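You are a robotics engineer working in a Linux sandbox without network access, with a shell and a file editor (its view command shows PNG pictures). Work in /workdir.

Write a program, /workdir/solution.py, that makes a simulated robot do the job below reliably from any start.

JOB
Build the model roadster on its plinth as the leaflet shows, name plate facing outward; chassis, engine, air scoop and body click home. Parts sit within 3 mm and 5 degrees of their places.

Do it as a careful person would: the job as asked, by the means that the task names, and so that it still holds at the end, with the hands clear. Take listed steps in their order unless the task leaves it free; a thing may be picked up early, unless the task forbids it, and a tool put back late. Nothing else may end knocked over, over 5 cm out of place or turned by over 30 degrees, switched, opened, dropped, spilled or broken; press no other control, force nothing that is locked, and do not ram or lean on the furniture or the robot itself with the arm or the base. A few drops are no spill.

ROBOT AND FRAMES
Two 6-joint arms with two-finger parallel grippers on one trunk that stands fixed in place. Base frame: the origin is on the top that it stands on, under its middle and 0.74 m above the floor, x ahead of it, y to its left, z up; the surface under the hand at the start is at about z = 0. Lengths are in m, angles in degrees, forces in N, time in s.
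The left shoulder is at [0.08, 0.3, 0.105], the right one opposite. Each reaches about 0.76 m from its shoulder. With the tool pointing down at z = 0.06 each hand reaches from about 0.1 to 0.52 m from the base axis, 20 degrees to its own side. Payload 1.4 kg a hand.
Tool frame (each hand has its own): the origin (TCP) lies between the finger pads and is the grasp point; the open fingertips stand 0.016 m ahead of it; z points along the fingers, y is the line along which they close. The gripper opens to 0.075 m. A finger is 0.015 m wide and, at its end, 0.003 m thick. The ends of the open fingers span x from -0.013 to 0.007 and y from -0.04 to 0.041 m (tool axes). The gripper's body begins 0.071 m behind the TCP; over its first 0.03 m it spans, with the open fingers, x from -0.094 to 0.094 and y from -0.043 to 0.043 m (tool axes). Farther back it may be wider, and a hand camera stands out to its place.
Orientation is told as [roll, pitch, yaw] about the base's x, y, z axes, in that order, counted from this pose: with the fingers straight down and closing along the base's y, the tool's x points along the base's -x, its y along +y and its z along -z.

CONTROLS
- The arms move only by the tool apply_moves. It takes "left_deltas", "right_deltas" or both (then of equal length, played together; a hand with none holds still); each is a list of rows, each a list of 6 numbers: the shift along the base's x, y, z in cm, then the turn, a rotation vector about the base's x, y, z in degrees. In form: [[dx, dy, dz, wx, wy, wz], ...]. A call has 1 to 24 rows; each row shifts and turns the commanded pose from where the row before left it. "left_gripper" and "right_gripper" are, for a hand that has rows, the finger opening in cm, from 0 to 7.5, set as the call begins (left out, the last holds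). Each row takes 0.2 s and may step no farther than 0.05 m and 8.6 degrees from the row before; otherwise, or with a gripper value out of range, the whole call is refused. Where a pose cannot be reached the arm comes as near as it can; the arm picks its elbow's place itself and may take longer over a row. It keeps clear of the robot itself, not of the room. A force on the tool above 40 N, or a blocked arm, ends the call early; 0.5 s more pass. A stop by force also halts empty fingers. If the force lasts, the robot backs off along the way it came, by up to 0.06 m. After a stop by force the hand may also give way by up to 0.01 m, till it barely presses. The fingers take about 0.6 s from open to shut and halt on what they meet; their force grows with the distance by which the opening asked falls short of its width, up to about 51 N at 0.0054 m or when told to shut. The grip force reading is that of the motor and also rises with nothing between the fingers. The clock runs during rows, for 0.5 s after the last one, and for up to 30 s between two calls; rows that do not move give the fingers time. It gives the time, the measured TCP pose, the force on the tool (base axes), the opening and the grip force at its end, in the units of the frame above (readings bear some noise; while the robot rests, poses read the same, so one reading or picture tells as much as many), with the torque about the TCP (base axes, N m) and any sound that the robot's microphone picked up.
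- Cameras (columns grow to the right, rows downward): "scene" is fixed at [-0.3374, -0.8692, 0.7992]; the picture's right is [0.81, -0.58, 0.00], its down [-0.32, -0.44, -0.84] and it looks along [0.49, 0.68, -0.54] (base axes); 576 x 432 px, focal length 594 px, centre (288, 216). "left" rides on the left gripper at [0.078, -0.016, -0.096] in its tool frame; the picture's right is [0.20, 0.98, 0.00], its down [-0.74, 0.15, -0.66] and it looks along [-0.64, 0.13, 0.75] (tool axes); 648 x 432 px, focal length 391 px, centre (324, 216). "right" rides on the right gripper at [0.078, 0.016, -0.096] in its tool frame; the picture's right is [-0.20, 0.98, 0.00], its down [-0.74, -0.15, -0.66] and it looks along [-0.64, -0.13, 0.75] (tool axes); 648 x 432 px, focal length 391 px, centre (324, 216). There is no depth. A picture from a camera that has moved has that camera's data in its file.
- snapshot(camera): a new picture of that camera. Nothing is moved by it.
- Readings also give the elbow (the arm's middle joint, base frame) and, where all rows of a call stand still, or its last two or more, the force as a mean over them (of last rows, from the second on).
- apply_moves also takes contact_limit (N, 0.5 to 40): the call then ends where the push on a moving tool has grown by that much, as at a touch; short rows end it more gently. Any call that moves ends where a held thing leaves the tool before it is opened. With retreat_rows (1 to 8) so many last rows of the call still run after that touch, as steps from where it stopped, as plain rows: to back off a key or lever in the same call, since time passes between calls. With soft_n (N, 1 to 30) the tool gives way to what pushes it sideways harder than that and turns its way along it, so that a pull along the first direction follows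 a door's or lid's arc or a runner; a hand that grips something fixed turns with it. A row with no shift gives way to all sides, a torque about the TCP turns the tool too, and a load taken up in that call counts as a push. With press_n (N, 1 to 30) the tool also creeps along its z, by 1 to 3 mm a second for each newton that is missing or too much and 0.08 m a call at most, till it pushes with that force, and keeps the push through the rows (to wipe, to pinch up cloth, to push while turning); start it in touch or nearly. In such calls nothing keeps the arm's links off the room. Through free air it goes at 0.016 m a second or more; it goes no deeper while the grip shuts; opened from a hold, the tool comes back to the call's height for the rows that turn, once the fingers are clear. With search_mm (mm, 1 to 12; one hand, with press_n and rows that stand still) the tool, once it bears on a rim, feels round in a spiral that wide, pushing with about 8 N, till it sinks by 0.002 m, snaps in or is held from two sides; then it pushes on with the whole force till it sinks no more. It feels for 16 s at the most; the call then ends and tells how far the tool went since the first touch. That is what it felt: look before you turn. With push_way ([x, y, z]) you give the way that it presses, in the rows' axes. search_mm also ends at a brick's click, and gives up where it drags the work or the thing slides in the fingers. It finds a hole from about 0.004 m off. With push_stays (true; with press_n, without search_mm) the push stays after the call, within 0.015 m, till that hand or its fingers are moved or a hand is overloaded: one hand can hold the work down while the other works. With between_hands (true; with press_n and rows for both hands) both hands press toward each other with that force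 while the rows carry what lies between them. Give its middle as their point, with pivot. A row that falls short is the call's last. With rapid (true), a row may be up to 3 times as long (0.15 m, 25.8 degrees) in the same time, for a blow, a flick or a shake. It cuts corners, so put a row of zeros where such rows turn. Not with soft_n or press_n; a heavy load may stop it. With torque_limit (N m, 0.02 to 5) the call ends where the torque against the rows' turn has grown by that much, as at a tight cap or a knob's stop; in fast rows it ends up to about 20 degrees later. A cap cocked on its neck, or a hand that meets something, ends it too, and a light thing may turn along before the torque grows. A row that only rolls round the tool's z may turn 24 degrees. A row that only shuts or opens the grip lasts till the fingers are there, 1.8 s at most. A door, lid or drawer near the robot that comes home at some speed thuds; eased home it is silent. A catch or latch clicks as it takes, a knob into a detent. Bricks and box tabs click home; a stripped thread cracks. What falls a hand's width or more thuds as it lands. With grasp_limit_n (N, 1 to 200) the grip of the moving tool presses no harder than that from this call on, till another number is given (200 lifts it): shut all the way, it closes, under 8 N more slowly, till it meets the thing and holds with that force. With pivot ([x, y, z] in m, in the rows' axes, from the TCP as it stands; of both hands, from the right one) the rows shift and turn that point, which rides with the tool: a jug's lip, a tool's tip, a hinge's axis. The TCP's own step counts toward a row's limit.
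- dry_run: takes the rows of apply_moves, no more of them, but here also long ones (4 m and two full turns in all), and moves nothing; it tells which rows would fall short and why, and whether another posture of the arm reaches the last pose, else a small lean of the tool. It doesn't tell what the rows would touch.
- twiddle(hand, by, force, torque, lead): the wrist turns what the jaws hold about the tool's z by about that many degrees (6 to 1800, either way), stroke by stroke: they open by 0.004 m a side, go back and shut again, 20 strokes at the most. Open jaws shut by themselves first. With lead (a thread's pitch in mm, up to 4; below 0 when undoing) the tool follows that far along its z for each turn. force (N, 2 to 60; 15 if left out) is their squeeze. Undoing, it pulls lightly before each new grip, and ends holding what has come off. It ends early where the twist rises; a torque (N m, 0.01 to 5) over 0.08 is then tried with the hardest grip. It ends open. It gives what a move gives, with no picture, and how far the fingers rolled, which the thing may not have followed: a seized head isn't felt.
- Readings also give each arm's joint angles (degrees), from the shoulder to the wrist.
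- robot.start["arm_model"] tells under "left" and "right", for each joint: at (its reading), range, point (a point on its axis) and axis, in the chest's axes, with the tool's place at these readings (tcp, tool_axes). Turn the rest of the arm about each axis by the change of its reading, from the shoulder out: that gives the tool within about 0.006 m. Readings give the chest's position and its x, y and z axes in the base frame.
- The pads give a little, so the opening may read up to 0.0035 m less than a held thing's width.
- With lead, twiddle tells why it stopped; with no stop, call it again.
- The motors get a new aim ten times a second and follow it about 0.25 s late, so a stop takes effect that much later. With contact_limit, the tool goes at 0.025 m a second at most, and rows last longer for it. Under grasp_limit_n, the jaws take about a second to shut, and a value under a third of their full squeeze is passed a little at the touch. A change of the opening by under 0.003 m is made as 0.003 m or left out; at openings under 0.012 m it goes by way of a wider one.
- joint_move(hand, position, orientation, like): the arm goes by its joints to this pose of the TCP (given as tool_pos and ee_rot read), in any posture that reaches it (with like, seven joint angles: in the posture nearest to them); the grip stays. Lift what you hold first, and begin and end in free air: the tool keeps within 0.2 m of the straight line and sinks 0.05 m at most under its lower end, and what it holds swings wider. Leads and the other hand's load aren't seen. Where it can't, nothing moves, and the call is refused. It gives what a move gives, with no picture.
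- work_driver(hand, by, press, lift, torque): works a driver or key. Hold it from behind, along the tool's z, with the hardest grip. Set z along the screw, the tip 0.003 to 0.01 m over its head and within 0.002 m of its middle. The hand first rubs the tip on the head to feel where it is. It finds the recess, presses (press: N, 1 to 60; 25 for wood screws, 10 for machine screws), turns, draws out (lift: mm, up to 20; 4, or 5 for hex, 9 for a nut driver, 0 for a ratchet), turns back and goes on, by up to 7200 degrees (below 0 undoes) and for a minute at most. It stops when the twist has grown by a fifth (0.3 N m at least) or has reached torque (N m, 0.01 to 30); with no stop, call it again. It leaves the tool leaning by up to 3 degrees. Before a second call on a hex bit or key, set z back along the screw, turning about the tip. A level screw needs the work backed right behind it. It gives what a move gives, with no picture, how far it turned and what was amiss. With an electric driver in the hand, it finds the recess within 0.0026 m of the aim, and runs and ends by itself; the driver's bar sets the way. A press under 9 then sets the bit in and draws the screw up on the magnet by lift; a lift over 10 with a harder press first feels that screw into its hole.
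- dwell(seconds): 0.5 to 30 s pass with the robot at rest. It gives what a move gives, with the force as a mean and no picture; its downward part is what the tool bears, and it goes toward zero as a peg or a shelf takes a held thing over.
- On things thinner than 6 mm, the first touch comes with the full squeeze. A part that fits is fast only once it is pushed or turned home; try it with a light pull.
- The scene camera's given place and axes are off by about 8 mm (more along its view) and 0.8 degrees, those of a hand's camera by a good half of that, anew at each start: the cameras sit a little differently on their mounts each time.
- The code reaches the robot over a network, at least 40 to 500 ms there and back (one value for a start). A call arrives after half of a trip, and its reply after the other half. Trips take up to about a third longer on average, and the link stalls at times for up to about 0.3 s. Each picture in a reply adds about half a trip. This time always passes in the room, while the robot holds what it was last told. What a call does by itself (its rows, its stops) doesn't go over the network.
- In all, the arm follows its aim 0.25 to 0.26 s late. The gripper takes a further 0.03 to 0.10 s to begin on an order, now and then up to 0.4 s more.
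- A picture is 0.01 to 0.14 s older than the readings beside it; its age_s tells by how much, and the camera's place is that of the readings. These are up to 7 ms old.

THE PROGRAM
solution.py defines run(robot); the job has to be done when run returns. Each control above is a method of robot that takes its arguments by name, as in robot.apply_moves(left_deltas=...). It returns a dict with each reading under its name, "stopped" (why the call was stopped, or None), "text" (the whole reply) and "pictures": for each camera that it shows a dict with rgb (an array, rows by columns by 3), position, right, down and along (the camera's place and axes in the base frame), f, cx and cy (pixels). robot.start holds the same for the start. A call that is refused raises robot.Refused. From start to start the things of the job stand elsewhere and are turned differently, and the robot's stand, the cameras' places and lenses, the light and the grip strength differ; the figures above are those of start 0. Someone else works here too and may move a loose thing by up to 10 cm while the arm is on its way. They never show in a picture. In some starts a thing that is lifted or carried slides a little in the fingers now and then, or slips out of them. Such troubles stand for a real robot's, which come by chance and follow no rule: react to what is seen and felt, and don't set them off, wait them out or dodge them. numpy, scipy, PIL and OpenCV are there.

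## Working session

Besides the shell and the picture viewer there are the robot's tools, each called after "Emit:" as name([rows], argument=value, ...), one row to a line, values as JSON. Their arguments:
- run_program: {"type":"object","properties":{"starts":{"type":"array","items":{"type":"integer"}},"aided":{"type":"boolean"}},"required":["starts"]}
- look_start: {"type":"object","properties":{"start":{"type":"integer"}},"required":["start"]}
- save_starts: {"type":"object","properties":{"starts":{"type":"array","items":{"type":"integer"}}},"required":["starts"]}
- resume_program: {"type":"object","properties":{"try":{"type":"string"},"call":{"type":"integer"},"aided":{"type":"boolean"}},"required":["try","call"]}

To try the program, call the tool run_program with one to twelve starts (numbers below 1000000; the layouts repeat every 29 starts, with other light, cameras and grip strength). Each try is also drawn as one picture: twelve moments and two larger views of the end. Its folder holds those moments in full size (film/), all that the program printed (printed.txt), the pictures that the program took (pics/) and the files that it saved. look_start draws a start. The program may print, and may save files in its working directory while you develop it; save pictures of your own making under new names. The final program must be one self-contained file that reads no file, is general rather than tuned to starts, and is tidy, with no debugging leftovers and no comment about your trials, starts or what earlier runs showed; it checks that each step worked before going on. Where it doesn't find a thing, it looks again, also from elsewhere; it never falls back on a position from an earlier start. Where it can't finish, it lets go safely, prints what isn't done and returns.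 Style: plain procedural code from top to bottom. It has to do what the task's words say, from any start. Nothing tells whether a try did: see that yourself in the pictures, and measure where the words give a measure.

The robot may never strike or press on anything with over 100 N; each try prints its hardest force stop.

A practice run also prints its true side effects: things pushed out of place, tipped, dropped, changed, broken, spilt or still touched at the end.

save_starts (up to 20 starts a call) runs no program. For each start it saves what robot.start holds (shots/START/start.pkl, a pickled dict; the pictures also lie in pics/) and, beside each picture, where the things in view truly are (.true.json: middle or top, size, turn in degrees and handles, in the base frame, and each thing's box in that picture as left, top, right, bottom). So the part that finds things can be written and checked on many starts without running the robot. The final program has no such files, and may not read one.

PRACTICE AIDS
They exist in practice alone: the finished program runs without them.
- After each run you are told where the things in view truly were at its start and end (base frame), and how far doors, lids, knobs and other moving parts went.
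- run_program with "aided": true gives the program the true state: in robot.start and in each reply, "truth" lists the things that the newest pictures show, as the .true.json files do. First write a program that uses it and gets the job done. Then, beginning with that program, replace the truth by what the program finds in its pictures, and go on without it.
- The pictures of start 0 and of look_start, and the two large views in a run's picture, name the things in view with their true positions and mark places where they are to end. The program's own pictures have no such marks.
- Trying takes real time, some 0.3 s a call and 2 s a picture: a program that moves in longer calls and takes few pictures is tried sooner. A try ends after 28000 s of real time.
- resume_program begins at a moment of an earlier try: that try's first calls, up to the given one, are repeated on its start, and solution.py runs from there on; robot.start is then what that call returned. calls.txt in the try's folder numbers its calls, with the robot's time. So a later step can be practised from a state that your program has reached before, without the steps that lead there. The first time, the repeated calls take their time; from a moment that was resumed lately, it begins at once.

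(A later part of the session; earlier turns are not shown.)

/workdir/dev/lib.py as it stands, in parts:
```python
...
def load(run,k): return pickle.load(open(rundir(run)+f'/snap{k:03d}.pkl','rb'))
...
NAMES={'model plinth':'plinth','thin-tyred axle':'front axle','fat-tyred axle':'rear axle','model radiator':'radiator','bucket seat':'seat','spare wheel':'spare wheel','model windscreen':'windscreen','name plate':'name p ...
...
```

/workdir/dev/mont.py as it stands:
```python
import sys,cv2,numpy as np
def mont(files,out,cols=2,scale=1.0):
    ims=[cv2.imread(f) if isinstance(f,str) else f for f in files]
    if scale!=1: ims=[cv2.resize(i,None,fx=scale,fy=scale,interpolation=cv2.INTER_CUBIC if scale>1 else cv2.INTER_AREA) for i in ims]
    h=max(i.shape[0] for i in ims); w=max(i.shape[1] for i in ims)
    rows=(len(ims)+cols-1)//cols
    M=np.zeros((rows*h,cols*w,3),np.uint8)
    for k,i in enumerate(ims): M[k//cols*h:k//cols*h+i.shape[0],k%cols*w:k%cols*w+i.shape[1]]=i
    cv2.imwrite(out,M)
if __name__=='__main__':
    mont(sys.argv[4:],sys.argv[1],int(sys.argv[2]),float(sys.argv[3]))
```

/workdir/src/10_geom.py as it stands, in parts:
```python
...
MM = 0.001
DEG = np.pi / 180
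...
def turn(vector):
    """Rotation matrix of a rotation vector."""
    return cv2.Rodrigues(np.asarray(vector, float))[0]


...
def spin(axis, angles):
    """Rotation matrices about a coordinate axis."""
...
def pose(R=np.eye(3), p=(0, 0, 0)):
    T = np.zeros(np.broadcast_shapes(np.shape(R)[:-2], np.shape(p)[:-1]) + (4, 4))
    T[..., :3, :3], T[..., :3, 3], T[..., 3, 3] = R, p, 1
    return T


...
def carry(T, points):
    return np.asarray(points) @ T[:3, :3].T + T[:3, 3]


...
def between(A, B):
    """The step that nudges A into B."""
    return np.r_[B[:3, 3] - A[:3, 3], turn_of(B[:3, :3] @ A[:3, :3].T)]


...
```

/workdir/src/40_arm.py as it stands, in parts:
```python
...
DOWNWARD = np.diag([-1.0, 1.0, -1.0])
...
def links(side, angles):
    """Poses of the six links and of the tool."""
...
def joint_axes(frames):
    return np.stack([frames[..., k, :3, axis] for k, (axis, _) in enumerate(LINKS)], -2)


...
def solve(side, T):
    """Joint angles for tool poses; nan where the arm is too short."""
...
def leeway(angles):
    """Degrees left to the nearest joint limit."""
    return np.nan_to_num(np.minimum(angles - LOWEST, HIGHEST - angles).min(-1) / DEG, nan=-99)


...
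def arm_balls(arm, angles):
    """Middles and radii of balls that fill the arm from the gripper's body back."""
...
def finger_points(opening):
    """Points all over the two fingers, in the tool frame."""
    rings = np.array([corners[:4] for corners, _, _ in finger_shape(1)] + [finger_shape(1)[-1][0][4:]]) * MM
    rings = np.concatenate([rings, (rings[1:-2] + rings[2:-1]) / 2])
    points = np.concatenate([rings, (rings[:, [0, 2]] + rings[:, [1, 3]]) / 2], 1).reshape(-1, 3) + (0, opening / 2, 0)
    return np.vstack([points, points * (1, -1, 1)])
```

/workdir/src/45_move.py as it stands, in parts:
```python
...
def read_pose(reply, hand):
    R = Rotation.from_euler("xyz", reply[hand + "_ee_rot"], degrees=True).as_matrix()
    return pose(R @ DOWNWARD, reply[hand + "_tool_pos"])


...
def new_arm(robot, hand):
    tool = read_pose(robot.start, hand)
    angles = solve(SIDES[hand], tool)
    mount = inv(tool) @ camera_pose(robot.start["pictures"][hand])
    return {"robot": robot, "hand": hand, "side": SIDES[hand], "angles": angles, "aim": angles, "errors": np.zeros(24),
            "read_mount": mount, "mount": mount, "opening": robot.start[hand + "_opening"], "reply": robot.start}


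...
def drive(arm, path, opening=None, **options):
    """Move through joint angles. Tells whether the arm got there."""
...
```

Emit:
run_program(starts=[0])

```text
start 0: the program ran to its end; ended at 103 s after 73 calls; force stops 0; side effects: none; picture: runs/011_start0/film.png
truly, at the start (base frame, m): model plinth middle [0.239, 0.018, 0.019], turned -114.0 degrees; thin-tyred axle middle [0.39, 0.371, 0.022], turned 114.0 degrees; fat-tyred axle middle [0.258, 0.206, 0.025], turned -101.0 degrees; model radiator middle [0.402, 0.144, 0.015], turned -93.0 degrees; bucket seat middle [0.39, 0.035, 0.016], turned -85.0 degrees; bucket seat middle [0.353, -0.25, 0.022], turned 96.0 degrees; spare wheel middle [0.317, -0.322, 0.015], turned -86.0 degrees; model windscreen middle [0.382, -0.197, 0.02], turned -176.0 degrees; name plate middle [0.388, -0.302, 0.019], turned -86.0 degrees; model chassis middle [0.226, 0.349, 0.019], turned 58.0 degrees; model engine middle [0.422, 0.233, 0.017], turned 173.0 degrees; air scoop middle [0.381, 0.289, 0.014], turned -132.0 degrees; roadster body middle [0.224, -0.238, 0.023], turned -169.0 degrees; chassis parts board middle [0.33, 0.29, 0.005], turned -90.0 degrees; coach parts board middle [0.308, -0.257, 0.008], turned -86.0 degrees; flannel middle [0.276, 0.55, 0.016], its own corners [[0.392, 0.6, 0.001], [0.328, 0.517, 0.001], [0.198, 0.481, 0.001], [0.202, 0.631, 0.001]], 33% lying open
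truly, at the end (base frame, m): model plinth middle [0.239, 0.018, 0.019], turned -114.0 degrees; thin-tyred axle middle [0.391, 0.369, 0.022], turned 114.0 degrees; fat-tyred axle middle [0.258, 0.203, 0.025], turned -101.0 degrees; model radiator middle [0.402, 0.144, 0.015], turned -93.0 degrees; bucket seat middle [0.39, 0.035, 0.016], turned -85.0 degrees; bucket seat middle [0.353, -0.25, 0.022], turned 96.0 degrees; spare wheel middle [0.317, -0.322, 0.015], turned -86.0 degrees; model windscreen middle [0.382, -0.197, 0.02], turned -176.0 degrees; name plate middle [0.388, -0.302, 0.019], turned -86.0 degrees; model chassis middle [0.226, 0.349, 0.019], turned 58.0 degrees; model engine middle [0.422, 0.233, 0.017], turned 173.0 degrees; air scoop middle [0.381, 0.289, 0.014], turned -132.0 degrees; roadster body middle [0.224, -0.238, 0.023], turned -169.0 degrees; chassis parts board middle [0.33, 0.29, 0.005], turned -90.0 degrees; coach parts board middle [0.308, -0.257, 0.008], turned -86.0 degrees; flannel middle [0.276, 0.55, 0.016], its own corners [[0.392, 0.6, 0.001], [0.328, 0.517, 0.001], [0.198, 0.481, 0.001], [0.202, 0.631, 0.001]], 33% lying open
ut the tool's z of: [130.0, -120.0]
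chest position: [0.0, -0.0, 0.105]
chest axes: [[1.0, 0.0, 0.0001], [0.0, 1.0, 0.0001], [-0.0001, -0.0001, 1.0]]
['stopped', 'text', 'clock', 'left_tool_pos', 'left_ee_rot', 'left_wrist_force', 'left_mean force', 'left_moment', 'left_opening', 'left_grasp_force', 'left_joint angles', 'left_elbow', 'right_tool_pos', 'right_ee_rot', 'right_wrist_force', 'right_mean force', 'right_moment', 'right_opening', 'right_grasp_force', 'right_joint angles', 'right_elbow', "left joints allow a turn about the tool's z of", 'chest position', 'chest axes', 'pictures']
[0.2911, 0.2903, 0.0216] [0.5, 0.1, 8.6] 79.6
clock: 82.4
left_tool_pos: [0.2911, 0.2897, 0.0213]
left_ee_rot: [0.2, -0.5, 0.0]
left_wrist_force: [1.7, 0.7, 20.6]
left_mean force: [0.85, 0.04, 19.18]
left_moment: [0.02, 0.11, -0.04]
left_opening: 0.0
left_grasp_force: 38.1
left_joint angles: [2.3, 5.3, 0.0, 123.3, 50.9, 90.3, 2.3]
left_elbow: [0.1041, 0.2978, 0.3679]
right_tool_pos: [0.3959, -0.2968, 0.1217]
right_ee_rot: [0.3, 2.2, 0.0]
right_wrist_force: [0.0, 0.0, 0.5]
right_mean force: [0.14, 0.06, -0.03]
right_moment: [0.03, 0.01, -0.03]
right_opening: 0.075
right_grasp_force: 0.1
right_joint angles: [0.3, 26.5, 0.0, 73.0, 82.7, 89.6, 0.4]
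right_elbow: [0.198, -0.299, 0.3411]
left joints allow a turn about the tool's z of: [130.0, -120.0]
chest position: [0.0, -0.0, 0.105]
chest axes: [[1.0, 0.0, 0.0002], [0.0, 1.0, 0.0002], [-0.0002, -0.0002, 1.0]]
['stopped', 'text', 'clock', 'left_tool_pos', 'left_ee_rot', 'left_wrist_force', 'left_mean force', 'left_moment', 'left_opening', 'left_grasp_force', 'left_joint angles', 'left_elbow', 'right_tool_pos', 'right_ee_rot', 'right_wrist_force', 'right_mean force', 'right_moment', 'right_opening', 'right_grasp_force', 'right_joint angles', 'right_elbow', "left joints allow a turn about the tool's z of", 'chest position', 'chest axes', 'pictures']
[0.2911, 0.2901, 0.0213] [0.0, -0.3, 20.2] 83.9
['clock: 101.0', 'left_tool_pos: [0.2914, 0.2912, 0.0216]', 'left_ee_rot: [-0.7, -0.6, -0.6]', 'left_wrist_force: [-2.2, -0.1, 8.6]', 'left_mean force: [0.03, 0.24, 10.42]', 'left_moment: [-0.05, -0.01, 0.03]', 'left_opening: 0.0', 'left_grasp_force: 37.8', 'left_joint angles: [1.5, 5.2, 0.0, 123.3, 50.9, 89.3, 0.9]', 'left_elbow: [0.1042, 0.2991, 0.3679]', "left joints allow a turn about the tool's z of: [120.0, -120.0]", 'the left tool went since the first touch: [0.0001, 0.0001, 0.0001]']
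[0.29, 0.292, 0.0377] [-0.9, -0.6, -1.1] 102.4
```

```bash
cd /workdir/dev; export OMP_NUM_THREADS=1; head -12 ../runs/011_start0/printed.txt | cut -c1-150; python - <<'E'
from lib import *
D=pickle.load(open('../runs/011_start0/data.pkl','rb'));sg=np.array([1,1,-1,1,1,1]);q0=D[0]['aim']
np.set_printoptions(precision=2)
for r in D:
    if r['tag']!='down': print(r['tag'],round((r['aim']-q0)[0]/DEG,1),(r['aim']-r['q'])/DEG*sg,r['F'])
for r in D:
    if r['tag']=='down': print(links(1,r['aim'])[6,2,3].round(3),(links(1,r['q'])[6,:3,3]/MM).round(1),(r['aim']-r['q'])/DEG,r['F'],r['M'])
E
```

```text
clock: 78.1
left_tool_pos: [0.2911, 0.2902, 0.0216]
left_ee_rot: [0.3, -0.3, 0.1]
left_wrist_force: [1.2, -0.5, 9.9]
left_mean force: [0.58, 0.04, 6.18]
left_moment: [0.06, 0.05, 0.0]
left_opening: 0.0
left_grasp_force: 38.1
left_joint angles: [2.2, 5.5, 0.0, 123.1, 51.2, 90.3, 2.3]
left_elbow: [0.1048, 0.298, 0.3679]
right_tool_pos: [0.3959, -0.2968, 0.1217]
right_ee_rot: [0.3, 2.2, 0.0]
a 0.0 [-0.39 -0.7  -0.43  0.32  0.66  0.4 ] [3.6, -1.3, 1.8]
step 0.2 [-0.28 -0.49 -0.11  0.61  0.69  0.49] [0.3, -0.4, 0.1]
step 0.4 [-0.17 -0.34  0.06  0.25  0.44  0.48] [0.0, 0.0, -1.0]
step 0.6 [-0.04 -0.08  0.3   0.43  0.38  0.37] [0.5, 0.0, -0.7]
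step 0.8 [-0.03  0.05  0.4   0.44  0.28  0.05] [-1.2, -0.1, -1.7]
step 1.0 [ 0.21  0.04  0.28  0.29 -0.04  0.05] [1.5, -1.6, 0.6]
step 1.2 [0.12 0.21 0.42 0.45 0.16 0.25] [-0.6, 0.4, -0.4]
step 1.4 [ 0.04 -0.02  0.24  0.27  0.36  0.35] [-1.3, 0.3, -0.3]
step 1.6 [ 0.24  0.13  0.34  0.48  0.1  -0.13] [-1.0, -0.3, 0.6]
step 1.4 [ 0.1   0.03  0.23  0.36 -0.03 -0.28] [0.6, -0.6, 0.0]
step 1.2 [ 0.   -0.28  0.01  0.15 -0.19 -0.3 ] [0.9, -0.5, 0.4]
step 1.0 [-0.2  -0.23 -0.09  0.01  0.07 -0.16] [-1.2, 0.2, -0.5]
step 0.8 [-0.2  -0.1   0.07  0.08 -0.18 -0.22] [-1.4, 2.2, -1.2]
step 0.6 [-0.03 -0.16 -0.03 -0.   -0.08 -0.26] [-1.9, 2.5, -0.9]
step 0.4 [-0.35 -0.22 -0.1  -0.   -0.08 -0.11] [4.2, -1.8, 1.3]
step 0.2 [-0.24 -0.24 -0.15 -0.09 -0.29 -0.29] [1.7, 1.3, -0.6]
step 0.0 [-0.18 -0.2  -0.25 -0.14 -0.05 -0.01] [0.7, 0.1, 0.2]
step -0.2 [-0.12 -0.39 -0.47 -0.38 -0.27 -0.28] [0.6, -0.1, 0.6]
step -0.4 [-0.1  -0.18 -0.21 -0.22 -0.01 -0.25] [1.4, -0.4, 0.8]
step -0.6 [-0.05 -0.12 -0.15 -0.28 -0.21 -0.48] [0.4, -0.3, 0.3]
step -0.8 [ 0.11 -0.09  0.01 -0.08 -0.42 -0.29] [1.6, -1.1, 0.5]
step -1.0 [-0.09 -0.24 -0.18 -0.22 -0.08 -0.29] [0.5, -0.1, -0.6]
step -1.2 [ 0.12 -0.23 -0.2  -0.18 -0.44 -0.55] [-0.5, 1.1, 0.2]
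step -1.0 [ 0.25 -0.04  0.02  0.06 -0.23 -0.27] [-0.5, -0.5, -0.6]
step -0.8 [ 0.25  0.15  0.21  0.24 -0.05 -0.18] [0.2, 0.0, 0.6]
step -0.6 [0.08 0.16 0.3  0.11 0.16 0.02] [-0.9, 0.7, -0.5]
step -0.4 [0.05 0.23 0.44 0.29 0.11 0.04] [-3.4, 1.5, -1.2]
step -0.2 [-0.05  0.35  0.52  0.37  0.24  0.22] [0.0, 0.2, -2.1]
step 0.0 [-0.01 -0.15 -0.09  0.    0.41  0.21] [0.8, -0.4, 0.2]
step 0.2 [0.2  0.15 0.23 0.33 0.29 0.23] [0.0, -0.5, 0.8]
step 0.4 [0.12 0.23 0.39 0.22 0.1  0.14] [0.0, -0.3, 0.7]
step 1.4 [0.14 0.41 0.67 0.45 0.4  0.19] [0.1, -0.5, -0.1]
step 2.4 [ 0.2   0.23  0.52  0.37  0.27 -0.07] [-0.5, -0.2, -0.4]
step 1.4 [-0.36 -0.38 -0.21  0.    0.07 -0.17] [1.0, -0.8, 1.7]
step 0.4 [-0.31 -0.36 -0.14  0.04 -0.15 -0.07] [0.6, -0.2, 0.9]
step -0.6 [-0.31 -0.74 -0.47 -0.25 -0.05  0.03] [0.9, 0.9, 0.1]
step 0.4 [ 0.01 -0.04  0.13  0.1   0.1   0.13] [-2.3, 0.4, -1.4]
step 3.4 [ 0.09 -0.    0.18  0.5   0.06  0.46] [-1.3, 0.0, -0.7]
step 0.4 [-0.48 -0.27 -0.17  0.06  0.13 -0.07] [3.1, -1.3, 2.0]
step 0.9 [-0.19  0.23  0.39  0.35  0.23  0.1 ] [1.2, -0.1, 1.2]
step 0.4 [-0.32 -0.22 -0.03  0.12 -0.04  0.16] [-1.3, 2.9, -1.5]
step 1.2 [ 0.05  0.09  0.18  0.07  0.2  -0.02] [-2.7, 2.0, -2.2]
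step 0.4 [-0.07 -0.58 -0.45 -0.27 -0.22 -0.15] [3.7, -0.5, 1.0]
wait 0.4 [-0.13 -0.64 -0.47 -0.29 -0.13  0.01] [1.5, -0.1, 0.7]
wait 0.4 [-0.2  -0.34 -0.11 -0.07 -0.13  0.  ] [1.1, 0.1, -0.4]
wait 0.4 [-0.2  -0.34 -0.11 -0.07 -0.13  0.  ] [1.0, 0.3, 0.5]
a 20.3 [ 0.08  0.28 -0.05 -0.03 -0.21 -0.38] [0.2, -0.7, 0.1]
0.036 [290.3 291.1  37.2] [-0.08  0.22  0.09 -0.12 -0.31 -0.12] [0.1, -0.3, 0.5] [0.01, 0.05, 0.02]
0.034 [290.  290.8  36.1] [-0.01  0.46  0.07 -0.24 -0.31 -0.19] [-0.6, -0.6, -0.1] [0.02, 0.03, 0.01]
0.032 [289.8 290.9  33.5] [-0.03  0.26  0.1  -0.28 -0.3  -0.17] [-1.7, -0.1, -0.1] [-0.02, 0.0, 0.05]
0.03 [290.4 291.1  31.4] [-0.08  0.23  0.13 -0.17 -0.31 -0.12] [-2.2, -0.9, 0.9] [0.03, 0.04, -0.02]
0.028 [290.5 290.3  30.2] [ 0.12  0.37  0.2  -0.28 -0.31 -0.12] [-2.2, 0.1, -0.4] [0.02, 0.02, -0.04]
0.026 [290.8 290.5  27.7] [ 0.06  0.17  0.27 -0.25 -0.31 -0.16] [0.3, -0.1, 0.3] [0.03, -0.02, 0.0]
0.024 [290.2 291.2  25.5] [-0.1   0.29  0.09 -0.19 -0.31 -0.1 ] [0.3, -1.0, 0.6] [0.0, 0.04, 0.04]
0.022 [290.9 290.8  23.3] [-0.02  0.12  0.23 -0.16 -0.31 -0.18] [-1.7, 0.2, 0.6] [0.06, 0.05, -0.01]
0.02 [290.9 289.8  21.8] [ 0.22  0.26  0.22 -0.19 -0.31 -0.22] [-0.5, -0.5, 2.1] [0.05, 0.01, -0.04]
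0.018 [291.  290.6  21.9] [ 0.04  0.45  0.53 -0.7  -0.31 -0.14] [0.0, -0.2, 3.0] [0.0, 0.0, 0.02]
0.016 [291.  290.9  21.8] [-0.04  0.65  0.79 -1.15 -0.31 -0.16] [1.8, 0.3, 6.3] [0.05, 0.05, 0.05]
0.014 [291.  290.5  21.7] [ 0.06  0.84  1.06 -1.61 -0.31 -0.16] [1.5, 0.6, 7.9] [0.04, 0.03, 0.0]
0.012 [291.  290.6  21.7] [ 0.04  1.05  1.33 -2.09 -0.31 -0.14] [0.7, -0.4, 8.7] [0.04, 0.05, 0.03]
0.01 [291.2 289.9  21.5] [ 0.2   1.29  1.54 -2.44 -0.32 -0.2 ] [-0.2, 1.4, 11.0] [0.02, 0.02, -0.08]
0.012 [290.9 291.   21.7] [-0.06  1.17  1.22 -2.   -0.32 -0.14] [1.0, -0.2, 8.6] [-0.02, -0.03, 0.02]
0.016 [290.8 290.8  21.8] [ 0.    0.78  0.66 -1.06 -0.32 -0.1 ] [0.9, 0.2, 5.0] [0.02, 0.0, -0.01]
0.02 [290.8 290.7  22. ] [ 0.02  0.4   0.13 -0.14 -0.32 -0.12] [-0.2, 0.0, 1.8] [0.01, -0.05, -0.04]
0.024 [289.5 290.6  22.3] [ 0.05  0.03 -0.44  0.5  -0.3  -0.15] [1.1, -0.1, -0.3] [0.0, 0.01, -0.02]
0.028 [288.7 291.2  25.4] [-0.1  -0.35 -0.34  0.28 -0.28 -0.1 ] [0.0, -1.0, -2.5] [-0.02, -0.09, 0.06]
0.032 [289.6 290.3  28.4] [ 0.1  -0.53 -0.37  0.58 -0.29 -0.2 ] [-0.1, -0.4, -0.8] [0.01, -0.04, 0.04]
```

```bash
cd /workdir; cat > dev/x_fric.py <<'E'

import pickle
K=np.array([80,80,80,10,10,10.])
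def jac(q):
    fr=links(1,q);ax=joint_axes(fr);return np.c_[np.cross(ax,fr[6,:3,3]-fr[:6,:3,3]),ax].T
def run(robot):
    arm=new_arm(robot,'left');out=[]
    def rec(tag):
        r=arm['reply'];out.append(dict(tag=tag,aim=arm['aim'].copy(),q=arm['angles'].copy(),F=r['left_mean force'],M=r['left_moment'],t=r['clock'],text=r['text'],j=r['left_joint angles']))
    drive(arm,[solve(1,pose(DOWNWARD,(.3,.29,.12)))],0.0)
    for R in (spin(0,.5)@spin(2,1.)@DOWNWARD,spin(1,-.5)@spin(2,-1.2)@DOWNWARD):
        T=pose(R,(.29,.29,.12));drive(arm,[solve(1,T)]*2)
        for z in [50,34,28,24,21,19,17]:
            T[2,3]=z*MM;ok=drive(arm,[solve(1,T)]*3);rec('down')
        for f in (3,6,10,15,20,25,10,2):
            q=arm['angles'];a=q+jac(q).T@np.array([0,0,-f,0,0,0])/K
            drive(arm,list(np.linspace(arm['aim'],a,4)[1:])+[a]*3);rec('push%d'%f)
        drive(arm,[solve(1,T)]*3);rec('back')
        for n in (10,20):
            r=robot.apply_moves(left_deltas=[[0]*6]*10,press_n=n,push_way=[0,0,-1]);print(r['left_tool_pos'],r['left_ee_rot'],r['left_wrist_force'],r['left_moment'],r['clock'])
            r=robot.apply_moves(left_deltas=[[0]*6]*3);print(r['left_tool_pos'],r['left_mean force'],r['clock'])
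        r=robot.apply_moves(left_deltas=[[0,0,2,0,0,0]]*5+[[0]*6]*3);print(r['left_tool_pos'],r['left_mean force'],r['clock'])
        arm['aim']=solve(1,read_pose(r,'left'))
    pickle.dump(out,open('data.pkl','wb'))
E
cat src/10_geom.py src/20_parts.py src/40_arm.py src/45_move.py dev/x_fric.py > solution.py
```

```text
(no output)
```

Emit:
run_program(starts=[0])

```text
start 0: the program ran to its end; ended at 88 s after 45 calls; force stops 0; side effects: none; picture: runs/012_start0/film.png
truly, at the start (base frame, m): model plinth middle [0.239, 0.018, 0.019], turned -114.0 degrees; thin-tyred axle middle [0.39, 0.371, 0.022], turned 114.0 degrees; fat-tyred axle middle [0.258, 0.206, 0.025], turned -101.0 degrees; model radiator middle [0.402, 0.144, 0.015], turned -93.0 degrees; bucket seat middle [0.39, 0.035, 0.016], turned -85.0 degrees; bucket seat middle [0.353, -0.25, 0.022], turned 96.0 degrees; spare wheel middle [0.317, -0.322, 0.015], turned -86.0 degrees; model windscreen middle [0.382, -0.197, 0.02], turned -176.0 degrees; name plate middle [0.388, -0.302, 0.019], turned -86.0 degrees; model chassis middle [0.226, 0.349, 0.019], turned 58.0 degrees; model engine middle [0.422, 0.233, 0.017], turned 173.0 degrees; air scoop middle [0.381, 0.289, 0.014], turned -132.0 degrees; roadster body middle [0.224, -0.238, 0.023], turned -169.0 degrees; chassis parts board middle [0.33, 0.29, 0.005], turned -90.0 degrees; coach parts board middle [0.308, -0.257, 0.008], turned -86.0 degrees; flannel middle [0.276, 0.55, 0.016], its own corners [[0.392, 0.6, 0.001], [0.328, 0.517, 0.001], [0.198, 0.481, 0.001], [0.202, 0.631, 0.001]], 33% lying open
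truly, at the end (base frame, m): model plinth middle [0.239, 0.018, 0.019], turned -114.0 degrees; thin-tyred axle middle [0.398, 0.367, 0.022], turned 113.0 degrees; fat-tyred axle middle [0.26, 0.207, 0.025], turned -102.0 degrees; model radiator middle [0.402, 0.144, 0.015], turned -93.0 degrees; bucket seat middle [0.39, 0.035, 0.016], turned -85.0 degrees; bucket seat middle [0.353, -0.25, 0.022], turned 96.0 degrees; spare wheel middle [0.317, -0.322, 0.015], turned -86.0 degrees; model windscreen middle [0.382, -0.197, 0.02], turned -176.0 degrees; name plate middle [0.388, -0.302, 0.019], turned -86.0 degrees; model chassis middle [0.231, 0.353, 0.019], turned 57.0 degrees; model engine middle [0.424, 0.234, 0.017], turned 172.0 degrees; air scoop middle [0.385, 0.29, 0.014], turned -133.0 degrees; roadster body middle [0.224, -0.238, 0.023], turned -169.0 degrees; chassis parts board middle [0.333, 0.292, 0.005], turned -91.0 degrees; coach parts board middle [0.308, -0.257, 0.008], turned -86.0 degrees; flannel middle [0.276, 0.55, 0.016], its own corners [[0.392, 0.6, 0.001], [0.328, 0.517, 0.001], [0.198, 0.481, 0.001], [0.202, 0.631, 0.001]], 33% lying open
[0.2914, 0.2901, 0.022] [16.5, -23.9, 53.6] [0.7, -1.3, 12.4] [-0.07, -0.01, 0.04] 35.6
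[0.2914, 0.2902, 0.0221] [0.72, -1.89, 11.43] 37.1
[0.2914, 0.2905, 0.0214] [16.8, -24.3, 52.8] [0.4, -3.6, 20.5] [-0.05, 0.0, 0.07] 39.9
[0.2914, 0.2906, 0.0215] [0.7, -3.16, 19.83] 41.4
[0.2904, 0.2907, 0.0954] [0.07, -0.18, -1.51] 43.9
[0.3071, 0.2873, 0.0127] [30.8, -11.2, -71.1] [-1.9, 0.2, 5.5] [0.0, 0.03, 0.0] 80.1
[0.3071, 0.2873, 0.0126] [-1.0, 0.04, 6.37] 81.5
[0.3383, 0.286, 0.0066] [39.2, -13.2, -72.5] [-6.5, 0.2, 16.3] [0.05, -0.03, -0.05] 84.4
[0.3386, 0.2867, 0.0066] [-2.86, 0.35, 13.87] 85.8
[0.289, 0.2915, 0.0621] [0.01, -0.02, -1.31] 88.3
```

```bash
cd /workdir/dev; export OMP_NUM_THREADS=1; python - <<'E'
from lib import *
def jac(q):
    fr=links(1,q);ax=joint_axes(fr);return np.c_[np.cross(ax,fr[6,:3,3]-fr[:6,:3,3]),ax].T
D=pickle.load(open('../runs/012_start0/data.pkl','rb'))
np.set_printoptions(precision=2)
X=[];Y=[]
for r in D:
    if r['tag']!='down' or links(1,r['aim'])[6,2,3]<.022: print(r['tag'],(links(1,r['q'])[6,:3,3]/MM).round(1),(r['aim']-r['q'])/DEG,r['F'],r['M'])
    X.append(r['aim']-r['q']);Y.append(-jac(r['q']).T@np.r_[r['F'],r['M']])
X=np.array(X);Y=np.array(Y);print((X*Y).sum(0)/(X*X).sum(0))
E
```

```text
down [290.7 290.1  22.5] [-0.12  0.05  0.35 -0.31  0.08  0.17] [1.0, -0.76, 1.44] [-0.01, 0.02, -0.01]
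down [290.9 290.   22.4] [-0.1   0.19  0.67 -0.79  0.08  0.16] [0.42, -0.26, 2.38] [-0.01, 0.05, -0.02]
down [291.  290.   22.3] [-0.14  0.44  0.9  -1.19  0.12  0.14] [0.43, -0.49, 3.95] [0.0, 0.07, -0.01]
push3 [290.9 290.   22.3] [-0.02  0.41  0.43 -0.81 -0.67 -0.01] [0.26, -0.44, 2.85] [0.0, -0.01, -0.02]
push6 [291.  289.8  22. ] [ 0.01  0.9   0.74 -1.34 -1.34  0.32] [0.93, -0.38, 6.71] [0.01, 0.03, -0.04]
push10 [290.9 289.3  21.8] [-0.02  1.38  1.41 -2.49 -2.1   0.57] [-0.8, -0.06, 9.78] [0.03, -0.05, 0.02]
push15 [290.8 289.   21.5] [-0.04  2.34  1.84 -3.46 -3.23  1.01] [-1.26, -0.33, 13.69] [0.02, -0.03, 0.0]
push20 [290.7 288.8  21.3] [ 0.02  3.03  2.57 -4.7  -4.42  1.19] [-0.38, 0.07, 19.61] [0.0, -0.02, 0.0]
push25 [290.4 288.2  20.8] [ 0.13  3.62  3.3  -5.92 -5.51  1.63] [-0.93, 0.44, 24.06] [0.03, -0.08, 0.01]
push10 [290.9 288.5  21.6] [ 0.06  1.3   1.66 -2.72 -2.43  0.75] [-0.15, 0.03, 11.19] [-0.06, -0.04, -0.04]
push2 [291.1 290.1  22.5] [-0.14  0.34  0.37 -0.68 -0.8   0.15] [-0.4, -0.35, 2.55] [0.01, -0.05, 0.03]
back [291.2 290.   22.4] [ 0.01  0.29  1.02 -1.34 -0.11 -0.05] [1.07, -1.18, 4.84] [-0.02, 0.04, 0.02]
down [290.2 287.8  23.9] [ 0.9  -0.74  1.35 -1.44 -0.75 -1.4 ] [-0.12, -0.09, 0.96] [0.0, 0.04, -0.05]
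down [290.7 288.4  22.1] [ 0.72 -0.72  1.35 -1.36 -0.73 -1.22] [-0.36, -0.32, 1.48] [-0.02, 0.02, 0.03]
down [289.7 288.2  20.4] [ 0.79 -0.43  1.32 -1.7  -0.66 -1.22] [0.23, 0.35, 1.12] [-0.02, 0.01, -0.02]
push3 [281.  287.9  15.4] [ 0.34 -0.54  1.07 -0.92 -0.49 -0.78] [0.79, 0.61, 0.27] [-0.04, 0.04, 0.01]
push6 [278.9 287.3  15.2] [ 0.39  0.68  1.51  1.64 -2.    0.  ] [-0.02, 1.72, 3.27] [0.04, -0.1, 0.0]
push10 [277.7 287.3  15.1] [ 0.16  0.87  2.59  3.01 -3.19  0.74] [1.21, 1.13, 5.86] [0.05, -0.09, 0.01]
push15 [275.9 287.8  13. ] [ 0.3   1.17  3.3   5.06 -5.1   0.94] [2.44, 2.46, 9.47] [0.11, -0.13, -0.04]
push20 [275.1 288.2  12.4] [ 0.25  1.59  4.79  5.86 -6.78  1.64] [-1.4, 1.71, 17.16] [0.06, -0.18, -0.02]
push25 [274.  289.   11.5] [ 0.1   2.35  5.56  6.89 -8.47  2.04] [-1.21, 0.76, 21.37] [0.12, -0.25, 0.03]
push10 [278.1 287.6  15.1] [ 0.26  0.85  3.01  2.53 -3.8   0.29] [-1.94, 0.05, 8.05] [0.09, -0.14, 0.03]
push2 [277.6 287.3  16.6] [ 0.28 -0.24  1.21 -0.5  -1.01 -0.51] [-1.18, 1.14, 0.05] [0.0, -0.09, -0.04]
back [289.8 288.4  20.1] [ 0.51 -0.49  1.36 -1.73 -0.29 -0.93] [1.24, -0.71, 0.72] [-0.04, 0.03, -0.01]
[-6.1  77.43 51.18  8.09 10.37  4.72]
```

```bash
cd /workdir/dev; export OMP_NUM_THREADS=1; python - <<'E'
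from lib import *
import json,collections
by=collections.defaultdict(list)
for s in range(29):
    seen={}
    for f in glob.glob(f'../shots/{s}/pics/*.true.json'):
        for t in json.load(open(f))['things']:
            if t['name'] not in NAMES: seen[t['name']+str(np.round(t['centre'],2))]=t
    for t in seen.values(): by[t['name']].append((s,t))
for n,L in by.items():
    print(n,[ (s,np.round(t['centre'],2).tolist(),t.get('size',t.get('top_z'))) for s,t in L][:12])
E
grep -h -i "short\|clear" ../runs/00*/printed.txt | cut -c1-250 | sort | uniq -c | sort -rn | head -5
```

```text
flannel [(0, [0.28, 0.55, 0.02], 0.049), (1, [0.18, 0.65, 0.02], 0.049), (3, [0.33, 0.45, 0.02], 0.049), (4, [0.33, 0.6, 0.02], 0.049), (5, [0.28, 0.6, 0.02], 0.049), (7, [0.33, 0.6, 0.02], 0.049), (9, [0.33, 0.5, 0.02], 0.049), (12, [0.28, 0.55, 0.02], 0.049), (13, [0.33, 0.6, 0.02], 0.049), (16, [0.33, 0.45, 0.02], 0.049), (18, [0.33, 0.6, 0.02], 0.049), (21, [0.33, 0.5, 0.02], 0.049)]
orange t-shirt [(27, [0.12, -0.62, 0.03], 0.082)]
      1 {'stopped': None, 'text': 'left hand would fall short: row 1 (row 1: joint 4 at its end (1 is at the shoulder); short by 0.02 m and 8.0 degrees; no clear posture reaches the last pose from here; it does with the tool turned by [-1.0, -15.0, 1.0] degr
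```

```bash
cd /workdir; cat > dev/x_dry.py <<'E'

import pickle
def run(robot):
    arm=new_arm(robot,'left');out=[];rng=np.random.default_rng(0)
    while len(out)<500:
        if len(out)%2: p=np.array([rng.uniform(.1,.3),rng.uniform(.15,.45),rng.uniform(.02,.14)])
        else: p=np.array([rng.uniform(.08,.24),rng.uniform(-.12,.18),rng.uniform(.02,.16)])
        R=turn(np.r_[rng.normal(size=2)*.4,0])@spin(2,rng.uniform(-3.2,3.2))@DOWNWARD
        q=solve(1,pose(R,p))
        if leeway(q)<2: continue
        up=q.copy();up[1:5]=np.radians([10,0,-10,0])
        P=links(1,np.vstack([np.linspace(arm['aim'],up,10),np.linspace(up,q,14)[1:]]))[:,6]
        rows=[(between(A,B)/np.repeat([.01,DEG],3)).tolist() for A,B in zip(P,P[1:])]
        try: r=robot.dry_run(left_deltas=rows)
        except robot.Refused as e: print(e);continue
        out.append((q,up,r['text']))
    pickle.dump(out,open('data.pkl','wb'))
E
cat src/10_geom.py src/20_parts.py src/40_arm.py src/45_move.py dev/x_dry.py > solution.py
```

```text
(no output)
```

Emit:
run_program(starts=[0])

```text
start 0: the program ran to its end; ended at 178 s after 500 calls; force stops 0; side effects: none; picture: runs/013_start0/film.png
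truly, at the start (base frame, m): model plinth middle [0.239, 0.018, 0.019], turned -114.0 degrees; thin-tyred axle middle [0.39, 0.371, 0.022], turned 114.0 degrees; fat-tyred axle middle [0.258, 0.206, 0.025], turned -101.0 degrees; model radiator middle [0.402, 0.144, 0.015], turned -93.0 degrees; bucket seat middle [0.39, 0.035, 0.016], turned -85.0 degrees; bucket seat middle [0.353, -0.25, 0.022], turned 96.0 degrees; spare wheel middle [0.317, -0.322, 0.015], turned -86.0 degrees; model windscreen middle [0.382, -0.197, 0.02], turned -176.0 degrees; name plate middle [0.388, -0.302, 0.019], turned -86.0 degrees; model chassis middle [0.226, 0.349, 0.019], turned 58.0 degrees; model engine middle [0.422, 0.233, 0.017], turned 173.0 degrees; air scoop middle [0.381, 0.289, 0.014], turned -132.0 degrees; roadster body middle [0.224, -0.238, 0.023], turned -169.0 degrees; chassis parts board middle [0.33, 0.29, 0.005], turned -90.0 degrees; coach parts board middle [0.308, -0.257, 0.008], turned -86.0 degrees; flannel middle [0.276, 0.55, 0.016], its own corners [[0.392, 0.6, 0.001], [0.328, 0.517, 0.001], [0.198, 0.481, 0.001], [0.202, 0.631, 0.001]], 33% lying open
truly, at the end (base frame, m): model plinth middle [0.239, 0.018, 0.019], turned -114.0 degrees; thin-tyred axle middle [0.39, 0.371, 0.022], turned 114.0 degrees; fat-tyred axle middle [0.258, 0.206, 0.025], turned -101.0 degrees; model radiator middle [0.402, 0.144, 0.015], turned -93.0 degrees; bucket seat middle [0.39, 0.035, 0.016], turned -85.0 degrees; bucket seat middle [0.353, -0.25, 0.022], turned 96.0 degrees; spare wheel middle [0.317, -0.322, 0.015], turned -86.0 degrees; model windscreen middle [0.382, -0.197, 0.02], turned -176.0 degrees; name plate middle [0.388, -0.302, 0.019], turned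 -86.0 degrees; model chassis middle [0.226, 0.349, 0.019], turned 58.0 degrees; model engine middle [0.422, 0.233, 0.017], turned 173.0 degrees; air scoop middle [0.381, 0.289, 0.014], turned -132.0 degrees; roadster body middle [0.224, -0.238, 0.023], turned -169.0 degrees; chassis parts board middle [0.33, 0.29, 0.005], turned -90.0 degrees; coach parts board middle [0.308, -0.257, 0.008], turned -86.0 degrees; flannel middle [0.276, 0.55, 0.016], its own corners [[0.392, 0.6, 0.001], [0.328, 0.517, 0.001], [0.198, 0.481, 0.001], [0.202, 0.631, 0.001]], 33% lying open
```

```bash
cd /workdir/dev; export OMP_NUM_THREADS=1; python - <<'E'
from lib import *
import re,collections
D=pickle.load(open('../runs/013_start0/data.pkl','rb'))
c=collections.Counter(re.sub(r'-?[\d.]+','#',t)[:230] for _,_,t in D)
for k,n in c.most_common(8): print(n,k)
E
```

```text
389 every row is in reach
22 left hand would fall short: row #, # (row #: the arm would meet the robot's body; short by # m and # degrees; no clear posture reaches the last pose from here; it does with the tool turned by [#, #, #] degrees about the base axes)
16 left hand would fall short: row # (row #: the arm would meet the robot's body; short by # m and # degrees; no clear posture reaches the last pose from here; it does with the tool turned by [#, #, #] degrees about the base axes)
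7 left hand would fall short: row #, #, #, #, #, #, #, #, #, #, #, #, #, #, # (row #: the arm would meet the robot's body; short by # m and # degrees; no clear posture reaches the last pose from here; it does with the tool turned by
7 left hand would fall short: row #, #, # (row #: the arm would meet the robot's body; short by # m and # degrees; no clear posture reaches the last pose from here)
7 left hand would fall short: row #, #, #, #, #, #, #, #, #, #, #, #, #, # (row #: the arm would meet the robot's body; short by # m and # degrees; no clear posture reaches the last pose from here; it does with the tool turned by [#
5 left hand would fall short: row #, #, #, # (row #: the arm would meet the robot's body; short by # m and # degrees; no clear posture reaches the last pose from here)
5 left hand would fall short: row #, #, #, # (row #: the arm would meet the robot's body; short by # m and # degrees; no clear posture reaches the last pose from here; it does with the tool turned by [#, #, #] degrees about the base
```

```bash
cd /workdir/dev; export OMP_NUM_THREADS=1; python - <<'E'
from lib import *
import re,collections
D=pickle.load(open('../runs/013_start0/data.pkl','rb'))
arm=dict(side=1,errors=np.zeros(24))
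def seg(P,a,b):
    t=((P-a)@(b-a)/((b-a)@(b-a))).clip(0,1);return np.linalg.norm(P-a-t[:,None]*(b-a),axis=1)
rows=[]
for q,up,t in D:
    m=re.match(r'left hand would fall short: row (\d+)',t);first=int(m.group(1)) if m else 99
    Q=np.vstack([np.zeros((9,6)),np.linspace(up,q,14)[1:]])
    if first<10: rows.append((first,-1,-1,-1,-1,up[0]/DEG));continue
    qq=Q[first-1] if m else q
    c,r=arm_balls(arm,qq);fr=links(1,qq);F=carry(fr[6],finger_points(.075));P=np.vstack([c[:14],F]);R=np.r_[r[:14],np.zeros(len(F))]
    A=np.array
    rows.append((first,(seg(P,A([.06,.3,0]),A([.06,.3,.105]))-R).min()/MM,(seg(P,fr[1,:3,3],fr[2,:3,3])-R).min()/MM,(seg(P,A([0,0,0.]),A([0,0,.6]))-R).min()/MM,(seg(c[14:],A([0,0,0.]),A([0,0,.6]))-r[14:]).min()/MM,up[0]/DEG))
R=np.array(rows);bad=R[(R[:,0]<99)&(R[:,0]>=10)];ok=R[R[:,0]==99]
print('early',R[R[:,0]<10][:,[0,5]].round().tolist())
for k in (1,2,3,4): print(k,'ok smallest',np.sort(ok[:,k])[:14].round())
b=bad[np.argsort(-bad[:,1:4].min(1))];print(b[:32].round().astype(int).tolist())
E
```

```text
early [[8.0, -110.0], [8.0, -111.0], [8.0, -118.0], [9.0, -97.0], [8.0, -110.0], [9.0, -102.0], [9.0, -94.0], [8.0, -101.0], [8.0, -96.0], [9.0, -95.0], [9.0, -104.0], [9.0, -99.0], [9.0, -98.0], [8.0, -107.0], [9.0, -98.0], [9.0, -94.0], [9.0, -103.0], [9.0, -95.0], [8.0, -113.0], [9.0, -99.0], [9.0, -97.0], [7.0, -120.0], [9.0, -95.0], [8.0, -107.0], [7.0, -118.0], [9.0, -98.0], [8.0, -104.0], [8.0, -109.0], [9.0, -104.0], [9.0, -93.0], [8.0, -106.0], [8.0, -105.0], [9.0, -99.0]]
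1 ok smallest [57. 58. 62. 63. 66. 69. 69. 73. 74. 75. 75. 76. 77. 77.]
2 ok smallest [36. 39. 44. 47. 48. 49. 50. 50. 52. 54. 54. 54. 54. 54.]
3 ok smallest [16. 17. 18. 24. 31. 31. 33. 36. 36. 36. 36. 37. 38. 39.]
4 ok smallest [ 3. 14. 31. 31. 36. 39. 44. 45. 48. 49. 49. 50. 53. 54.]
[[16, 100, 81, 371, 263, 127], [22, 78, 78, 378, 279, 52], [21, 80, 74, 110, 205, -48], [22, 90, 71, 85, 120, -78], [21, 66, 69, 157, 178, -56], [21, 79, 64, 154, 241, -69], [21, 67, 55, 185, 218, 20], [21, 68, 55, 210, 212, -46], [22, 69, 52, 158, 248, -54], [18, 65, 51, 356, 244, 126], [22, 65, 50, 287, 130, 45], [22, 66, 50, 330, 123, 55], [20, 67, 50, 210, 251, -42], [22, 64, 48, 286, 245, 10], [20, 64, 47, 263, 256, -1], [22, 65, 47, 371, 257, 100], [22, 64, 46, 336, 200, 38], [21, 64, 45, 270, 261, -12], [21, 64, 45, 208, 243, -35], [17, 64, 45, 368, 187, 75], [22, 64, 44, 318, 254, 10], [21, 63, 44, 154, 247, -45], [21, 60, 44, 267, 260, -7], [21, 60, 43, 264, 257, -24], [19, 62, 43, 265, 259, -19], [21, 61, 43, 316, 139, 48], [21, 61, 42, 201, 226, -42], [21, 66, 42, 163, 188, -60], [22, 57, 41, 140, 229, -74], [21, 60, 41, 324, 216, 24], [21, 55, 40, 329, 132, 108], [22, 59, 40, 355, 217, 58]]
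```

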